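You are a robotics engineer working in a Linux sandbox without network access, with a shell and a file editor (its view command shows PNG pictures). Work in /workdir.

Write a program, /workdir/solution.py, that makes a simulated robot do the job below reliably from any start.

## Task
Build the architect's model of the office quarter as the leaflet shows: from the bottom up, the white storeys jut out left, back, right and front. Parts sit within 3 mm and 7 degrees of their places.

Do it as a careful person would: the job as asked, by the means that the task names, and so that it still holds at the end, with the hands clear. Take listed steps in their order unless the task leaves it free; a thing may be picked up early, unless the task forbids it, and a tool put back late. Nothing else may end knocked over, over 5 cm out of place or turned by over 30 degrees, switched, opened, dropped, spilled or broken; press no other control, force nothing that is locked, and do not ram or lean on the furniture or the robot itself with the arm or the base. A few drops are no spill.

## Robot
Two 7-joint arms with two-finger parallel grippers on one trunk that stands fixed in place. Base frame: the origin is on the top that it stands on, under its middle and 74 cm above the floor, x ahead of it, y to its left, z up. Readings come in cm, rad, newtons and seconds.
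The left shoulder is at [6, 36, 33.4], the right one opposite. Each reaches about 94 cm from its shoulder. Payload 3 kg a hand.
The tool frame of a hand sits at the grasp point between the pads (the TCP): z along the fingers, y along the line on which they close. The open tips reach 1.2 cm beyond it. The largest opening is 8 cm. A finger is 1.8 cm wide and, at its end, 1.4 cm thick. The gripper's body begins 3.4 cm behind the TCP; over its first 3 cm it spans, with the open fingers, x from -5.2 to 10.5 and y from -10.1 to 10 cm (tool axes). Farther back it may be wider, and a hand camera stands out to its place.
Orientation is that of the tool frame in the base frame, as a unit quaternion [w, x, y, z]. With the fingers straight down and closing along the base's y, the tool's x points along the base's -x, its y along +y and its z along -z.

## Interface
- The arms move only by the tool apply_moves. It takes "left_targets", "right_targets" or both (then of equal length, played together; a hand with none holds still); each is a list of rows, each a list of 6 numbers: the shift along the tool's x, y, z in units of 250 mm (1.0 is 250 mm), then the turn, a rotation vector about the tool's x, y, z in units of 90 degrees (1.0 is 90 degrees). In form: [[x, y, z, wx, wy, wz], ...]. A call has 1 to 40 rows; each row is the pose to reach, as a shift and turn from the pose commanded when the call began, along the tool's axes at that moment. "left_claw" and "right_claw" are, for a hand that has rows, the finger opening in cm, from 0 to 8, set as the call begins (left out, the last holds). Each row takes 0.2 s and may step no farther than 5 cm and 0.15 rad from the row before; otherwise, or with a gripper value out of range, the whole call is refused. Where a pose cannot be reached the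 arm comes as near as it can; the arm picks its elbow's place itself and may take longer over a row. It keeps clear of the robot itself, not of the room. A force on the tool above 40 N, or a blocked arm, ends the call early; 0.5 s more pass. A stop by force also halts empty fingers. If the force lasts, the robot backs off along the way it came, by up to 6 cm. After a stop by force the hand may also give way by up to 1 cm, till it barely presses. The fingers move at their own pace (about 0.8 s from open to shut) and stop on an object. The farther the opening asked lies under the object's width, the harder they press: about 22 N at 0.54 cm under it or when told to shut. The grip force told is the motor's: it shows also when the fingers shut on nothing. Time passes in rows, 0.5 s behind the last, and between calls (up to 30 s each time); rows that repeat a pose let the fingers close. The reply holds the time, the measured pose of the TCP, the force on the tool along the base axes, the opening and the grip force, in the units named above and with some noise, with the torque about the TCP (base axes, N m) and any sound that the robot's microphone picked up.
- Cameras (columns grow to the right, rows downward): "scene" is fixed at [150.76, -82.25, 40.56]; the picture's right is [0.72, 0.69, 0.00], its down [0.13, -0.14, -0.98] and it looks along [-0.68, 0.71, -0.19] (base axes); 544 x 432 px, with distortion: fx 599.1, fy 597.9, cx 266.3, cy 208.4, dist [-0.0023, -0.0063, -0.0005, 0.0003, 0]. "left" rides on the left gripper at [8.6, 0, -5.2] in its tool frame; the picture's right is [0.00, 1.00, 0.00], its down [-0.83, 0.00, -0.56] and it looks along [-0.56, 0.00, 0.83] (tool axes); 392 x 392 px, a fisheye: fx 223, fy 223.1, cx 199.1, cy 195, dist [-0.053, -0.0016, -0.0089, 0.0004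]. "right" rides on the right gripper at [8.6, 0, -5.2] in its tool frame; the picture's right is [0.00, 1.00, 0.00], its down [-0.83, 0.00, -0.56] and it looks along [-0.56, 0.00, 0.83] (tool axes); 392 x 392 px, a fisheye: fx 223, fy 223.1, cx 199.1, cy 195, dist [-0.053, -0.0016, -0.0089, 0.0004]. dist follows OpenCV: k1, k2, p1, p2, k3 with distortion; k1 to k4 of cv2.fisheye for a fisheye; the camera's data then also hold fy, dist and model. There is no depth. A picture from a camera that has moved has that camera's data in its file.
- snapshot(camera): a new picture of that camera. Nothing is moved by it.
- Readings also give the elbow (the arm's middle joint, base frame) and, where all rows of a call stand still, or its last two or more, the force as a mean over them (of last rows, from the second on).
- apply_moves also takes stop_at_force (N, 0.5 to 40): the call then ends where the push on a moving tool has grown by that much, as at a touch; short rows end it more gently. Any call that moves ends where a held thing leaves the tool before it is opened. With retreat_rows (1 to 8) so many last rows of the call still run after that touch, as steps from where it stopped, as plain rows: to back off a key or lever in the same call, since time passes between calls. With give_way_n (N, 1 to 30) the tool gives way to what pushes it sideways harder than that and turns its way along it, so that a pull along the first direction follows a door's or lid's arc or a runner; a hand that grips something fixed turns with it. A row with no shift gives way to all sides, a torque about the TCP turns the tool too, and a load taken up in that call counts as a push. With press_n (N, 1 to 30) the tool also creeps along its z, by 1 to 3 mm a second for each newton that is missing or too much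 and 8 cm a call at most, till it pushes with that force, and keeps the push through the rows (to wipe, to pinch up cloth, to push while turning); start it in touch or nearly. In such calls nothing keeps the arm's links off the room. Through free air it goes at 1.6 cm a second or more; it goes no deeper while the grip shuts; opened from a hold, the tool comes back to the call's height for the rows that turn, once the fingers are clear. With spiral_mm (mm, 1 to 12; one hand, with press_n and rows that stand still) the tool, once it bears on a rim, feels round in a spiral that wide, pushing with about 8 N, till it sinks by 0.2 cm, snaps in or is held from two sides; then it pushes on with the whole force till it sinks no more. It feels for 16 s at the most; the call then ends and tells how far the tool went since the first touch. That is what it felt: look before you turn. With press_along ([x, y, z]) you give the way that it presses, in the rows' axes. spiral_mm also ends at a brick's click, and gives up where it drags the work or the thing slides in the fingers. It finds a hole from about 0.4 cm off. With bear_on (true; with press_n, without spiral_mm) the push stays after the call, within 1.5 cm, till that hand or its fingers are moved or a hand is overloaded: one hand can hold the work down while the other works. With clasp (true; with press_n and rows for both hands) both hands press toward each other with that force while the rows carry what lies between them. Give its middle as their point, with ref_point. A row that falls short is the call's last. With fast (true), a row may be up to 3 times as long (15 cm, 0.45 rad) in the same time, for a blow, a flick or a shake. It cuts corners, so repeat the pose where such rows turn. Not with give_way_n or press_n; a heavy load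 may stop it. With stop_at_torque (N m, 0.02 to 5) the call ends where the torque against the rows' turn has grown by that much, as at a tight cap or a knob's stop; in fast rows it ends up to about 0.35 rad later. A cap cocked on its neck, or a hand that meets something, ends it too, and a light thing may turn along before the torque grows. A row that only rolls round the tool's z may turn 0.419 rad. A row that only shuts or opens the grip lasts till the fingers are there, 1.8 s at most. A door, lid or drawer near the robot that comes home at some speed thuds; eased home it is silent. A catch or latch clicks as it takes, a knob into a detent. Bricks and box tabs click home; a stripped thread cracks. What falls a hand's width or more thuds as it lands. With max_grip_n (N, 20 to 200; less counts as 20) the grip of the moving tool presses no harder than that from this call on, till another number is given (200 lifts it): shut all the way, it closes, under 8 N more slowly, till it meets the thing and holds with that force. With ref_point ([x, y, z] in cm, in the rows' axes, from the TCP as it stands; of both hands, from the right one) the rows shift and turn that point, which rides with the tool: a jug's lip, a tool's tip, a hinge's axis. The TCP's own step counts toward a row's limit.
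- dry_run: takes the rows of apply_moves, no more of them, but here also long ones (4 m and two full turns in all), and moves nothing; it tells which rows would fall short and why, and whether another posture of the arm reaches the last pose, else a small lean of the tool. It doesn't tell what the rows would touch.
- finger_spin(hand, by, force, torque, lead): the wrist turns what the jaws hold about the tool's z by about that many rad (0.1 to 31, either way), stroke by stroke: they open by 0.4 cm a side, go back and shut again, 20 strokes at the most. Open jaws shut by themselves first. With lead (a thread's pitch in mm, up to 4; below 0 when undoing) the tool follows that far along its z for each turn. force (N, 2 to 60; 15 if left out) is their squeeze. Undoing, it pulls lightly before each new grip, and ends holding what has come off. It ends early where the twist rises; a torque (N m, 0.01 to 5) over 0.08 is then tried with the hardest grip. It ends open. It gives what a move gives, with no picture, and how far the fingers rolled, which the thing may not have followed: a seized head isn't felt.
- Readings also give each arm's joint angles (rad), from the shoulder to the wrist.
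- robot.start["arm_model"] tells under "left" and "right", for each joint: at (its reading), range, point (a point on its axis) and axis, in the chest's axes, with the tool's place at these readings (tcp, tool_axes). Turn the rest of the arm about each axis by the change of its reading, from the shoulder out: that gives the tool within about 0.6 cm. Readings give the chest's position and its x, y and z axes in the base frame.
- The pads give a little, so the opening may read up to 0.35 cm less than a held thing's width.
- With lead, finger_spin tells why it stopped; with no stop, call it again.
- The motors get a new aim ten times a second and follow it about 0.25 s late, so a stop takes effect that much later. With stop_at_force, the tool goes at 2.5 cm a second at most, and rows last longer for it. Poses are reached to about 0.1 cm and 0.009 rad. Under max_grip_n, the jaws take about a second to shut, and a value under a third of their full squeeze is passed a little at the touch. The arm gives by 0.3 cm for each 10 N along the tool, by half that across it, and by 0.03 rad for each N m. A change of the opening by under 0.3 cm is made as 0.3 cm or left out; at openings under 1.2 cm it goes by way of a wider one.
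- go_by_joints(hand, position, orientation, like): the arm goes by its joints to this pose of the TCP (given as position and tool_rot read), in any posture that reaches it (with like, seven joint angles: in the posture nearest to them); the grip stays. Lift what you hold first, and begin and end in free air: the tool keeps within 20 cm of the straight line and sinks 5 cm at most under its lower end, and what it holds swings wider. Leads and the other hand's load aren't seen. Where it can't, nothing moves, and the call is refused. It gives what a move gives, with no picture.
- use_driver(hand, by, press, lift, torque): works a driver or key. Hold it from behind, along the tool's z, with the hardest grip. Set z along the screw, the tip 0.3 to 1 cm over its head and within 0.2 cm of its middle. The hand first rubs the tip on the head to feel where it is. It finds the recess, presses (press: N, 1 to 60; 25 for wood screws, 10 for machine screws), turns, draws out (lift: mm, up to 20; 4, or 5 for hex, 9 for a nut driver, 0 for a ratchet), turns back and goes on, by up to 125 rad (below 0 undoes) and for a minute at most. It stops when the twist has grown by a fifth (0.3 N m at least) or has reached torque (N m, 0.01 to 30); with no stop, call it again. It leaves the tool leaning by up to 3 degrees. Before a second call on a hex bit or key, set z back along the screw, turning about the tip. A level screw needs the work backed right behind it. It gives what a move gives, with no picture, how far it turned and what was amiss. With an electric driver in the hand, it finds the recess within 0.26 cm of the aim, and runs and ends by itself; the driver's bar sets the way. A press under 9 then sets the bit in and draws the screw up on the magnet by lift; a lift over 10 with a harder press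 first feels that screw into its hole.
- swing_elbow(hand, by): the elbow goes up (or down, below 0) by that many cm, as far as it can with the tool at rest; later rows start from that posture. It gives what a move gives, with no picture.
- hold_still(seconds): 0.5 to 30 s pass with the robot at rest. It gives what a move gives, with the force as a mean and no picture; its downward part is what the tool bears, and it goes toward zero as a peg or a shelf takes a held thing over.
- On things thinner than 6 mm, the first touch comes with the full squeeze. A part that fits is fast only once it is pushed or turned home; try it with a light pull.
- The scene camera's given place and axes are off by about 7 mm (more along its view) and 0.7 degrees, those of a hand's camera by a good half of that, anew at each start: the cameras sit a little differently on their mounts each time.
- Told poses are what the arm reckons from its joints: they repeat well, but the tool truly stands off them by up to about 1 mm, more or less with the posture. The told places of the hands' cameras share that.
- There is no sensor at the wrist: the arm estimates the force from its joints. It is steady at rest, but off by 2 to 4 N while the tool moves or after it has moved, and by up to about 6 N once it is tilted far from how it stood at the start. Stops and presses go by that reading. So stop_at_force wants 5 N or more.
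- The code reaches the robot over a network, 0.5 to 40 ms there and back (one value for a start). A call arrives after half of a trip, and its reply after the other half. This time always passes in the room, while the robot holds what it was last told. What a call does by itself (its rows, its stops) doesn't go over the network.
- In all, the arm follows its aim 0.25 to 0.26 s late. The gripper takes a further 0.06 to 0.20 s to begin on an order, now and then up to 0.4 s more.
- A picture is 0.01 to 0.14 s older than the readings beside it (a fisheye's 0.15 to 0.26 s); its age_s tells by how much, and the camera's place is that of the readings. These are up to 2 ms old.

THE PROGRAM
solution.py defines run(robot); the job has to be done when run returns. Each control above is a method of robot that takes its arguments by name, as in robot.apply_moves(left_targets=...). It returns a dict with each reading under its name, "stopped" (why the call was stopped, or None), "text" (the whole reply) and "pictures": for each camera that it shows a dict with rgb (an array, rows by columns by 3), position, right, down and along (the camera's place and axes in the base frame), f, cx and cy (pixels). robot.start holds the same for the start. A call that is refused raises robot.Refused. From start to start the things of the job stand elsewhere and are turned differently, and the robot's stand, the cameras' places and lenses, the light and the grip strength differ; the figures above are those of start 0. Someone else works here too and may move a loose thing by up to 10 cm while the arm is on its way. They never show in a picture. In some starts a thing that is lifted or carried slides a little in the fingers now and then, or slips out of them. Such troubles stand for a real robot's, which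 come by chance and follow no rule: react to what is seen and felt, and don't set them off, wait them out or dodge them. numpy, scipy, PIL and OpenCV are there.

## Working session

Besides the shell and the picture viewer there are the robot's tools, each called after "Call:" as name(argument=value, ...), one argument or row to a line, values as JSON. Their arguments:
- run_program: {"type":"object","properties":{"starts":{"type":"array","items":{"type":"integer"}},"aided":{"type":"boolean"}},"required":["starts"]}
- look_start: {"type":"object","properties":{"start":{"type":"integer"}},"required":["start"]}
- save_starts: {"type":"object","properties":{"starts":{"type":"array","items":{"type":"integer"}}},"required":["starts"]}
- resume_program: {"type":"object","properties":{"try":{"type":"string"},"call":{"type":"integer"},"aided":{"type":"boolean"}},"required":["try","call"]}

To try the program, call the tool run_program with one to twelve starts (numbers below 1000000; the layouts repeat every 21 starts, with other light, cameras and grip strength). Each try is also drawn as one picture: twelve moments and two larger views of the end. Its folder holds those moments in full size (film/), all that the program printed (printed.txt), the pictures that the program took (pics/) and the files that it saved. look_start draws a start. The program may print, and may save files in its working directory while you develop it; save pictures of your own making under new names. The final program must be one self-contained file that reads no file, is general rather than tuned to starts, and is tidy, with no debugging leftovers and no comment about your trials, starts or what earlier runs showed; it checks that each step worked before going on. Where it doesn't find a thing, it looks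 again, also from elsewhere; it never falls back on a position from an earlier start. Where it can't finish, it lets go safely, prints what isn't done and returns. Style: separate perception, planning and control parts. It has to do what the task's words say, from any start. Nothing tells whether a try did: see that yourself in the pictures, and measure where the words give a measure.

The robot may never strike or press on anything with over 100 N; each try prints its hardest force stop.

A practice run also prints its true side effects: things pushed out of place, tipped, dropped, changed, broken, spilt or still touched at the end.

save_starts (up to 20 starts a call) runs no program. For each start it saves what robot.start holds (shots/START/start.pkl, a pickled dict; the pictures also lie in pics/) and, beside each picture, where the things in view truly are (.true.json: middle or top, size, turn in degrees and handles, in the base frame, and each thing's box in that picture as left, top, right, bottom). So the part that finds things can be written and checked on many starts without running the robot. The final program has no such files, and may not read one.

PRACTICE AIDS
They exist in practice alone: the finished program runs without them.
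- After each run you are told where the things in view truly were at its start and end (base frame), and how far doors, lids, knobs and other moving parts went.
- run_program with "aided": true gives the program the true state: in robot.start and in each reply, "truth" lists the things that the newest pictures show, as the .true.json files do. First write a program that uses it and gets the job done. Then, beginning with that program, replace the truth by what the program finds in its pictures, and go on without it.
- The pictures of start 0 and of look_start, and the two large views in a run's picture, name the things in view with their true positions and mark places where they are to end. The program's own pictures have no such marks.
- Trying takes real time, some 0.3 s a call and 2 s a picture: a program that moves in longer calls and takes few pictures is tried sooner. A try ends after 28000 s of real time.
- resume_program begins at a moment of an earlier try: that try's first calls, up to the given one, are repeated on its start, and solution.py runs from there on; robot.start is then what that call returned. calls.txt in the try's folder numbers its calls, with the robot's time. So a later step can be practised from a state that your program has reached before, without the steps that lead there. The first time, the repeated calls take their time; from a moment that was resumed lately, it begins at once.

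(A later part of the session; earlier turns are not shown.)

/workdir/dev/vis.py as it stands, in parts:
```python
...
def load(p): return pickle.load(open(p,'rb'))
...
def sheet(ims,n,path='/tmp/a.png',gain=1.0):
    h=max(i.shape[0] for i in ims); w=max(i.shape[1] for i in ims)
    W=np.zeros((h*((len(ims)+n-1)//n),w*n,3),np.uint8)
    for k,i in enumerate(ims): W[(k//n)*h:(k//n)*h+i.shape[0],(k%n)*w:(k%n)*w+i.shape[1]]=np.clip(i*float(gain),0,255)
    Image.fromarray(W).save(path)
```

Call:
run_program(
  starts=[0,1,2,5],
  aided=true,
)

```text
start 0: the program ran to its end; ended at 98 s after 47 calls; force stops 0; side effects: model tree0 is still touched; picture: runs/010_start0/film.png
truly, at the start (base frame, cm): site plinth middle [49.0, 12.8, 2.2], turned 90.0 degrees; lobby block middle [65.9, -5.8, 2.4], turned 25.0 degrees; jutting storey middle [65.5, -18.4, 2.5], turned 90.0 degrees; jutting storey middle [57.3, -16.1, 2.5], turned -7.0 degrees; jutting storey middle [57.0, -7.1, 2.5], turned 90.0 degrees; jutting storey middle [49.2, -18.4, 2.5], turned 93.0 degrees; roof garden middle [48.7, -7.2, 2.1], turned 82.0 degrees; tower top middle [36.8, -15.0, 1.9], turned -68.0 degrees; spire middle [69.9, 3.8, 2.8], turned -36.0 degrees; wing floor middle [67.2, 45.2, 2.3], turned -16.0 degrees; wing floor middle [57.0, 47.2, 2.3], turned 115.0 degrees; solar roof middle [49.0, 43.3, 1.7], turned 95.0 degrees; round hall middle [65.8, 33.5, 2.4], turned 160.0 degrees; dome middle [57.1, 30.5, 2.4], turned 161.0 degrees; footbridge middle [42.2, 39.7, 2.6], turned 76.0 degrees; model tree middle [55.5, -24.6, 2.5], turned -163.0 degrees
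truly, at the end (base frame, cm): site plinth middle [48.9, 12.7, 2.2], turned 89.0 degrees; lobby block middle [65.9, -5.8, 2.4], turned 25.0 degrees; jutting storey middle [65.5, -18.4, 2.5], turned 90.0 degrees; jutting storey middle [57.3, -16.1, 2.5], turned -7.0 degrees; jutting storey middle [57.0, -7.1, 2.5], turned 90.0 degrees; jutting storey middle [49.2, -18.4, 2.5], turned 93.0 degrees; roof garden middle [48.7, -7.2, 2.1], turned 82.0 degrees; tower top middle [36.8, -15.0, 1.9], turned -68.0 degrees; spire middle [69.9, 3.8, 2.8], turned -36.0 degrees; wing floor middle [67.2, 45.2, 2.3], turned -16.0 degrees; wing floor middle [57.0, 47.2, 2.3], turned 115.0 degrees; solar roof middle [49.0, 43.3, 1.7], turned 95.0 degrees; round hall middle [65.8, 33.5, 2.4], turned 160.0 degrees; dome middle [57.1, 30.5, 2.4], turned 161.0 degrees; footbridge middle [42.2, 39.7, 2.6], turned 76.0 degrees; model tree middle [56.3, 2.5, 5.7], turned -155.0 degrees

start 1: the program ran to its end; ended at 96 s after 43 calls; force stops 0; side effects: model spire is still touched; picture: runs/010_start1/film.png
truly, at the start (base frame, cm): site plinth middle [49.0, 12.8, 2.2], turned 90.0 degrees; lobby block middle [64.4, -4.2, 2.4], turned 91.0 degrees; jutting storey middle [67.1, -18.4, 2.5], turned -136.0 degrees; jutting storey middle [57.5, -18.5, 2.5], turned -90.0 degrees; jutting storey middle [57.0, -7.1, 2.5], turned 90.0 degrees; jutting storey middle [48.7, -16.5, 2.5], turned -158.0 degrees; roof garden middle [47.0, -8.3, 2.1], turned -107.0 degrees; tower top middle [33.6, -15.7, 1.2], turned 158.0 degrees; spire middle [60.9, 4.8, 3.7], turned 81.0 degrees; wing floor middle [65.7, 45.8, 2.3], turned -99.0 degrees; wing floor middle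 [57.3, 43.3, 2.3], turned 86.0 degrees; solar roof middle [48.1, 47.5, 1.7], turned 63.0 degrees; round hall middle [65.0, 32.3, 2.4], turned 90.0 degrees; dome middle [70.9, 10.3, 2.1], turned -72.0 degrees; footbridge middle [40.9, 31.6, 2.6], turned 33.0 degrees; model tree middle [61.6, 8.5, 2.1], turned 133.0 degrees
truly, at the end (base frame, cm): site plinth middle [49.3, 12.6, 2.2], turned 92.0 degrees; lobby block middle [64.4, -4.2, 2.4], turned 91.0 degrees; jutting storey middle [67.1, -18.4, 2.5], turned -136.0 degrees; jutting storey middle [57.5, -18.5, 2.5], turned -90.0 degrees; jutting storey middle [57.0, -7.1, 2.5], turned 90.0 degrees; jutting storey middle [48.7, -16.5, 2.5], turned -158.0 degrees; roof garden middle [47.0, -8.3, 2.1], turned -107.0 degrees; tower top middle [33.6, -15.7, 1.2], turned 158.0 degrees; spire middle [57.6, 3.2, 4.9], turned -40.0 degrees; wing floor middle [65.7, 45.8, 2.3], turned -99.0 degrees; wing floor middle [57.3, 43.3, 2.3], turned 86.0 degrees; solar roof middle [48.1, 47.5, 1.7], turned 63.0 degrees; round hall middle [65.0, 32.3, 2.4], turned 90.0 degrees; dome middle [70.9, 10.3, 2.1], turned -72.0 degrees; footbridge middle [40.9, 31.6, 2.6], turned 33.0 degrees; model tree middle [62.2, 8.1, 2.1], turned 137.0 degrees

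start 2: the program ran to its end; ended at 88 s after 44 calls; force stops 0; side effects: none; picture: runs/010_start2/film.png
truly, at the start (base frame, cm): site plinth middle [48.7, 13.2, 2.2], turned 91.0 degrees; lobby block middle [65.4, -6.5, 2.4], turned 96.0 degrees; jutting storey middle [65.8, -17.7, 2.5], turned 91.0 degrees; jutting storey middle [57.8, -17.9, 2.5], turned -89.0 degrees; jutting storey middle [57.1, -6.5, 2.5], turned 91.0 degrees; jutting storey middle [49.5, -18.0, 2.5], turned 94.0 degrees; roof garden middle [48.8, -6.8, 2.1], turned 83.0 degrees; tower top middle [40.2, -9.1, 2.1], turned 62.0 degrees; spire middle [60.8, 15.9, 3.7], turned -178.0 degrees; wing floor middle [69.0, 50.8, 2.1], turned 84.0 degrees; wing floor middle [56.4, 43.9, 2.3], turned 87.0 degrees; solar roof middle [48.1, 43.7, 1.7], turned 96.0 degrees; round hall middle [68.1, 34.1, 2.4], turned -91.0 degrees; dome middle [54.3, 30.3, 2.4], turned -38.0 degrees; footbridge middle [38.8, 40.2, 2.6], turned 128.0 degrees; model tree middle [62.2, 2.8, 2.3], turned -77.0 degrees
truly, at the end (base frame, cm): site plinth middle [48.7, 13.2, 2.2], turned 91.0 degrees; lobby block middle [65.4, -6.5, 2.4], turned 96.0 degrees; jutting storey middle [65.8, -17.7, 2.5], turned 91.0 degrees; jutting storey middle [57.8, -17.9, 2.5], turned -89.0 degrees; jutting storey middle [57.1, -6.5, 2.5], turned 91.0 degrees; jutting storey middle [49.5, -18.0, 2.5], turned 94.0 degrees; roof garden middle [48.8, -6.8, 2.1], turned 83.0 degrees; tower top middle [40.2, -9.1, 2.1], turned 62.0 degrees; spire middle [60.8, 15.9, 3.7], turned -178.0 degrees; wing floor middle [69.0, 50.8, 2.1], turned 84.0 degrees; wing floor middle [56.4, 43.9, 2.3], turned 87.0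 degrees; solar roof middle [48.1, 43.7, 1.7], turned 96.0 degrees; round hall middle [68.1, 34.1, 2.4], turned -91.0 degrees; dome middle [54.3, 30.3, 2.4], turned -38.0 degrees; footbridge middle [38.8, 40.2, 2.6], turned 128.0 degrees; model tree middle [62.2, 2.8, 2.3], turned -77.0 degrees

start 5: the program ran to its end; ended at 35 s after 21 calls; force stops 0; side effects: model tree0 on the floor; picture: runs/010_start5/film.png
truly, at the start (base frame, cm): site plinth middle [48.4, 12.1, 2.2], turned 89.0 degrees; lobby block middle [69.8, 4.7, 2.1], turned 94.0 degrees; jutting storey middle [64.9, -17.0, 2.5], turned -81.0 degrees; jutting storey middle [56.3, -19.1, 2.5], turned 118.0 degrees; jutting storey middle [56.2, -7.9, 2.5], turned 89.0 degrees; jutting storey middle [48.3, -19.1, 2.5], turned 92.0 degrees; roof garden middle [47.9, -7.9, 2.1], turned 81.0 degrees; tower top middle [41.0, -20.0, 2.1], turned -90.0 degrees; spire middle [69.6, 22.1, 2.8], turned -43.0 degrees; wing floor middle [65.2, 42.4, 2.3], turned 92.0 degrees; wing floor middle [57.5, 50.1, 2.1], turned 78.0 degrees; solar roof middle [48.7, 42.6, 1.7], turned 94.0 degrees; round hall middle [67.2, 28.2, 2.4], turned -103.0 degrees; dome middle [50.3, 33.7, 2.4], turned 9.0 degrees; footbridge middle [40.3, 35.0, 2.6], turned 50.0 degrees; model tree middle [67.4, -1.9, 2.0], turned 102.0 degrees
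truly, at the end (base frame, cm): site plinth middle [48.4, 12.1, 2.2], turned 89.0 degrees; lobby block middle [69.8, 4.7, 2.1], turned 94.0 degrees; jutting storey middle [64.9, -17.0, 2.5], turned -81.0 degrees; jutting storey middle [56.3, -19.1, 2.5], turned 118.0 degrees; jutting storey middle [56.2, -7.9, 2.5], turned 89.0 degrees; jutting storey middle [48.3, -19.1, 2.5], turned 92.0 degrees; roof garden middle [47.9, -7.9, 2.1], turned 81.0 degrees; tower top middle [41.0, -20.0, 2.1], turned -90.0 degrees; spire middle [69.6, 22.1, 2.8], turned -43.0 degrees; wing floor middle [65.2, 42.4, 2.3], turned 92.0 degrees; wing floor middle [57.5, 50.1, 2.1], turned 78.0 degrees; solar roof middle [48.7, 42.6, 1.7], turned 94.0 degrees; round hall middle [67.2, 28.2, 2.4], turned -103.0 degrees; dome middle [50.3, 33.7, 2.4], turned 9.0 degrees; footbridge middle [40.3, 35.0, 2.6], turned 50.0 degrees; model tree middle [87.5, 4.8, -72.8], turned 7.0 degrees
```

```bash
cd /workdir && for s in 0 1 2 5; do echo "--- $s"; cut -c1-520 runs/010_start$s/log.txt; done
```

```text
--- 0
[45] touch True [56.76  2.8   6.46]
[152] spiral (0.25, 0) [56.39  2.82  5.11] [ 0.5 -0.8  0.7] 27.6 stopped in row 2 (right hand): it sank and bears again, or is held from two sides; the commanded pose is now the measured one time_s: 27.6 | left_position: [50.94, 41.8, 28.14] | left_tool_rot: [0.0, 0.0, 1.0, 0.0] | left_ft_force: [0.2, 0.3, -0.2] | left_mean force: [0.12, 0.08, -0.1] | left_moment: [-0.01, 0.03, 0.01] | left_opening: 8.0 | left_grasp_force: 0.2 | left_joint angles: [-0.14, -0.218, 0.01, 2.456, 0.003, 0.904, -0.131] | left_elbow: [7.
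[179] touch False [56.46  3.07  6.2 ]
[218] spiral (0, 0.25) [56.36  2.7   5.1 ] [-0.1 -1.5  0.9] 37.3 stopped in row 2 (right hand): it sank and bears again, or is held from two sides; the commanded pose is now the measured one time_s: 37.3 | left_position: [50.94, 41.8, 28.13] | left_tool_rot: [0.0, 0.0, 1.0, 0.0] | left_ft_force: [0.3, 0.2, -0.1] | left_mean force: [0.17, 0.11, -0.08] | left_moment: [0.01, 0.03, 0.01] | left_opening: 8.0 | left_grasp_force: 0.3 | left_joint angles: [-0.14, -0.218, 0.01, 2.456, 0.003, 0.904, -0.131] | left_elbow: [7.
[248] poke (0, 0) from [-0.04  0.    0.19] False [ 0.09 -0.01 -0.79] None
[288] poke (0.1, 0) from [ 0.05 -0.04  0.12] True [ 0.08  0.05 -0.45] (False, array([ 0.07,  0.09, -1.35]), array([ 0.7, -0.6,  0.4]))
[323] poke (-0.1, 0) from [-0.08 -0.02  0.17] False [-0.04  0.01 -0.71] None
[376] poke (0, 0.1) from [0.04 0.09 0.13] True [ 0.    0.08 -0.44] (True, array([ 0.04,  0.05, -0.5 ]), array([ 0.4, -0.2,  0.9]))
[408] poke (0, -0.1) from [ 0.   -0.08  0.18] False [ 0.01 -0.07 -0.72] None
[459] poke (0.17, 0) from [0.19 0.   0.13] True [ 0.21  0.08 -0.25] (True, array([ 0.26,  0.11, -0.26]), array([ 0. , -0.4,  1.1]))
[504] poke (-0.17, 0) from [-0.18  0.02  0.15] True [-0.06 -0.09 -0.47] (False, array([-0.07, -0.1 , -1.33]), array([-0.2, -0.4,  1.5]))
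[562] poke (0, 0.17) from [0.01 0.13 0.1 ] True [ 0.04  0.2  -0.25] (True, array([ 0.14,  0.26, -0.26]), array([ 0.2, -0.3,  0.2]))
[588] poke (0, -0.17) from [ 0.01 -0.17  0.14] False [ 0.03 -0.15 -0.71] None
[597] end
--- 1
[28] closed 1.29
[89] touch True [56.66  2.86  5.66]
[218] spiral (0.25, 0) [56.59  2.53  5.35] [ 4.6 -1.9  8.2] 37.1 None time_s: 37.1 | left_position: [48.95, 32.87, 25.86] | left_tool_rot: [0.0, 0.0, 1.0, 0.0] | left_ft_force: [0.1, 0.1, 0.1] | left_mean force: [0.09, 0.07, 0.05] | left_moment: [-0.03, 0.02, 0.01] | left_opening: 8.0 | left_grasp_force: 0.0 | left_joint angles: [0.007, -0.251, 0.065, 2.552, 0.023, 0.84, 0.056] | left_elbow: [6.11, 35.51, 66.07] | right_position: [56.59, 2.53, 5.35] | right_tool_rot: [0.002, -0.085, 0.99
[249] touch False [56.64  3.09  5.  ]
[286] spiral (0, 0.25) [57.14  3.17  4.16] [0.6 0.7 0.4] 47.0 stopped in row 2 (right hand): it sank and bears again, or is held from two sides; the commanded pose is now the measured one time_s: 47.0 | left_position: [48.95, 32.87, 25.85] | left_tool_rot: [0.0, 0.0, 1.0, 0.0] | left_ft_force: [0.1, 0.0, 0.1] | left_mean force: [0.12, 0.04, 0.06] | left_moment: [-0.02, 0.01, 0.01] | left_opening: 8.0 | left_grasp_force: 0.1 | left_joint angles: [0.007, -0.251, 0.065, 2.552, 0.023, 0.84, 0.056] | left_elbow: [6.11, 
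[308] poke (0, 0) from [0.   0.03 0.19] False [-0.03  0.02 -0.78] None
[328] poke (0.1, 0) from [ 0.07 -0.06  0.19] False [ 0.09  0.02 -0.79] None
[345] poke (-0.1, 0) from [-0.12 -0.02  0.18] False [-0.13  0.   -0.72] None
[363] poke (0, 0.1) from [-0.01  0.08  0.13] False [-0.01  0.12 -0.73] None
[380] poke (0, -0.1) from [ 0.   -0.07  0.19] False [-0.05 -0.1  -0.75] None
[397] poke (0.17, 0) from [0.16 0.01 0.18] False [ 0.14  0.01 -0.77] None
[416] poke (-0.17, 0) from [-0.2   0.03  0.15] False [-0.16  0.   -0.73] None
[433] poke (0, 0.17) from [-0.03  0.16  0.18] False [ 0.    0.24 -0.78] None
[451] poke (0, -0.17) from [ 0.   -0.22  0.16] False [-0.05 -0.12 -0.73] None
[458] end
--- 2
[11] park [49.99 41.98 29.99] [-0.12 -0.27 -0.02  2.46 -0.01  0.96 -0.13] [ 5.41 36.08 66.1 ] 5.9 None
[31] plinth [49.03 12.   20.05] [ 0.4   0.04  0.11  2.4  -0.    0.7  -2.46] [14.2  31.62 64.71] 15.3 None
[32] swung [49.02 12.   20.05] [ 0.4   0.04  0.11  2.4  -0.    0.7  -2.46] [14.2  31.62 64.71] 16.1 None
[32] time_s: 16.1
left_position: [49.02, 12.0, 20.05]
left_tool_rot: [0.001, 0.996, 0.088, -0.001]
left_ft_force: [0.8, 1.3, 0.8]
left_moment: [-0.05, 0.36, 0.16]
left_opening: 7.99
left_grasp_force: 0.0
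left_joint angles: [0.401, 0.035, 0.108, 2.403, -0.002, 0.703, -2.457]
left_elbow: [14.2, 31.62, 64.7
[53] far [69.99 45.03 19.92] [ 0.16  0.46 -0.34  1.82  0.19  0.89 -0.27] [27.21 35.3  58.33] 25.6 None
[54] swung [69.99 45.03 19.93] [ 0.16  0.46 -0.34  1.82  0.19  0.89 -0.27] [27.21 35.3  58.33] 26.4 None
[65] near [45.01 14.95 20.  ] [ 0.48 -0.09  0.02  2.56  0.    0.68 -1.07] [10.6  33.52 65.6 ] 31.8 None
[65] like [ 0.5  -0.09 -0.    2.56 -0.    0.68 -1.07]
[67] byjoints [45.01 14.95 20.  ] [ 0.48 -0.09  0.02  2.56  0.    0.68 -1.07] [10.6  33.52 65.6 ] 32.6 None
[67] time_s: 32.6
left_position: [45.01, 14.95, 20.0]
left_tool_rot: [-0.003, 0.705, 0.709, 0.0]
left_ft_force: [2.9, 0.3, 1.5]
left_moment: [0.06, 0.29, -0.14]
left_opening: 7.99
left_grasp_force: 0.1
left_joint angles: [0.476, -0.094, 0.019, 2.564, 0.0, 0.677, -1.07]
left_elbow: [10.6, 33.52, 65.6]
rig
[67] like [-0.07  0.26  0.    2.03  0.    0.85  0.98]
[73] byjoints far [65.03 39.99 21.96] [-0.05  0.26 -0.02  2.04  0.01  0.84  0.97] [22.   36.91 61.89] 36.0 None
[73] time_s: 36.0
left_position: [65.03, 39.99, 21.96]
left_tool_rot: [0.002, -0.5, 0.866, -0.002]
left_ft_force: [-0.1, -1.1, 1.0]
left_moment: [0.31, 0.07, -0.11]
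left_opening: 7.99
left_grasp_force: 0.0
left_joint angles: [-0.047, 0.258, -0.023, 2.037, 0.01, 0.843, 0.972]
left_elbow: [22.0, 36.91, 61.
[94] err [-0.03  0.05  0.12] [ 0.   -0.04  0.  ] [-0.01 -0.05 -0.01] [-0.05  0.05 -0.  ] [ 0.01 -0.07 -0.  ] [-0.02  0.05  0.01]
[109] err [ 0.03  0.07 -0.11] [ 0.01 -0.06  0.07] [-0.02  0.06  0.03] [ 0.06 -0.05 -0.03] [-0.06 -0.08 -0.03] [0.01 0.08 0.04]
[129] err [-0.05 -0.02  0.03] [-0.    0.03  0.03] [ 0.03  0.05 -0.06] [-0.04 -0.09  0.04] [-0.    0.06 -0.07] [ 0.08 -0.02  0.07]
[145] err [-0.08 -0.07 -0.07] [-0.01 -0.    0.01] [ 0.06  0.02 -0.05] [-0.01 -0.02  0.04] [-0.01 -0.02  0.04] [-0.02  0.02 -0.  ]
[165] err [ 0.1   0.06 -0.06] [-0.03 -0.03  0.  ] [-0.01 -0.04  0.01] [-0.05  0.07  0.02] [ 0.01 -0.04 -0.  ] [ 0.   -0.02 -0.  ]
[167] still [31.4  18.89 16.41]
[169] still [31.4  18.89 16.41]
[171] still [31.4  18.89 16.41]
[171] end
--- 5
[0] {'name': 'model tree', 'centre': [67.4, -1.9, 2.0], 'size': [2.3, 2.3, 5.0], 'yaw': 102.0, 'tilt': 90, 'foot_top_z': [0.6, 3.4]}
[7] {'name': 'model tree', 'centre': [67.4, -1.9, 2.0], 'size': [2.3, 2.3, 5.0], 'yaw': 102.0, 'tilt': 90, 'foot_top_z': [0.6, 3.4]}
[24] views
[26] end 0.46721595840333546 [70.19 -1.23  0.12] [-0.67 -0.12  0.73]
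[74] closed False 3.99 0.5
[87] lifted 3.99 {'name': 'model tree', 'centre': [85.9, 5.5, -72.2], 'size': [2.3, 2.3, 5.0], 'yaw': -19.0, 'tilt': 119, 'foot_top_z': [-74.7, -69.7]}
[103] left [ 87.5   4.8 -72.8]
[110] Traceback (most recent call last):
  File "solution.py", line 2375, in run
    vs = [D.picture(arm)]; goto(arm, down((c[0] - 2, c[1] + 4, 12), 0), z=12); vs.append(D.picture(arm))
                           ~~~~^^^^^^^^^^^^^^^^^^^^^^^^^^^^^^^^^^^^^^^^^^^^^^
  File "solution.py", line 2302, in goto
    D.travel(arm, leg(arm.tool, a) + leg(a, b) + leg(b, t), o)
    ~~~~~~~~^^^^^^^^^^^^^^^^^^^^^^^^^^^^^^^^^^^^^^^^^^^^^^^^^^
  File "solution.py", line 1826, in travel
    raise Trouble(f"the {arm.side} arm did not get through: {stopped}", arm.tool[:3, 3])
<run_path>.Trouble: the right arm did not get through: the arm fell short

[110] end
```

```bash
cd /workdir/dev && python3 - <<'E'
from lr import *
ims=[]
for f in ('010_start1/spiral0','010_start1/spiral1','010_start1/after','010_start1/end','010_start0/spiral0','010_start0/after','010_start0/end','010_start5/look'):
    p=pickle.load(open(f'/workdir/runs/{f}.pkl','rb'))
    print(f,p['tool'][:3,3],p['opening'],[(t['name'],t['centre'],t['tilt']) for t in p['truth'] if 'spire' in t['name'] or 'tree' in t['name']])
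    im=p['pic']['rgb'][150:330,140:260] if 'look' not in f else p['pic']['rgb'][130:310,140:260]
    ims.append(vis.up(im,3))
vis.sheet(ims,4,gain=1.4)
E
grep -o "stopped: .*" ../runs/009_start0/log.txt | sort | uniq -c | head -3; grep -h "force on the tool changed" -r ../runs/*/printed.txt | head -2
```

```text
010_start1/spiral0 [56.59  2.53  5.35] 1.29 [('spire', [56.9, 2.6, 5.1], 33), ('model tree', [62.2, 8.1, 2.1], 90)]
010_start1/spiral1 [57.14  3.17  4.16] 1.29 [('spire', [57.7, 3.3, 3.6], 83), ('model tree', [62.2, 8.1, 2.1], 90)]
010_start1/after [57.13  3.18  5.58] 1.29 [('spire', [57.7, 3.3, 5.0], 82), ('model tree', [62.2, 8.1, 2.1], 90)]
010_start1/end [57.09  3.07  5.47] 1.29 [('spire', [57.6, 3.2, 4.9], 83), ('model tree', [62.2, 8.1, 2.1], 90)]
010_start0/spiral0 [56.39  2.82  5.11] 2.21 [('spire', [69.9, 3.8, 2.8], 0), ('model tree', [56.4, 2.8, 4.1], 1)]
010_start0/after [56.37  2.74  6.87] 2.21 [('spire', [69.9, 3.8, 2.8], 0), ('model tree', [56.3, 2.8, 5.9], 0)]
010_start0/end [56.38  2.54  6.72] 2.21 [('spire', [69.9, 3.8, 2.8], 0), ('model tree', [56.3, 2.5, 5.7], 1)]
010_start5/look [64.41 -1.86 16.  ] 7.99 [('spire', [69.6, 22.1, 2.8], 0), ('model tree', [67.4, -1.9, 2.0], 90)]
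      2 stopped: stopped in row 10 (left hand): the force on the tool changed by as much as was asked; the commanded pose now l
      1 stopped: stopped in row 12 (left hand): the force on the tool changed by as much as was asked; the commanded pose now l
      2 stopped: stopped in row 14 (left hand): the force on the tool changed by as much as was asked; the commanded pose now l
```

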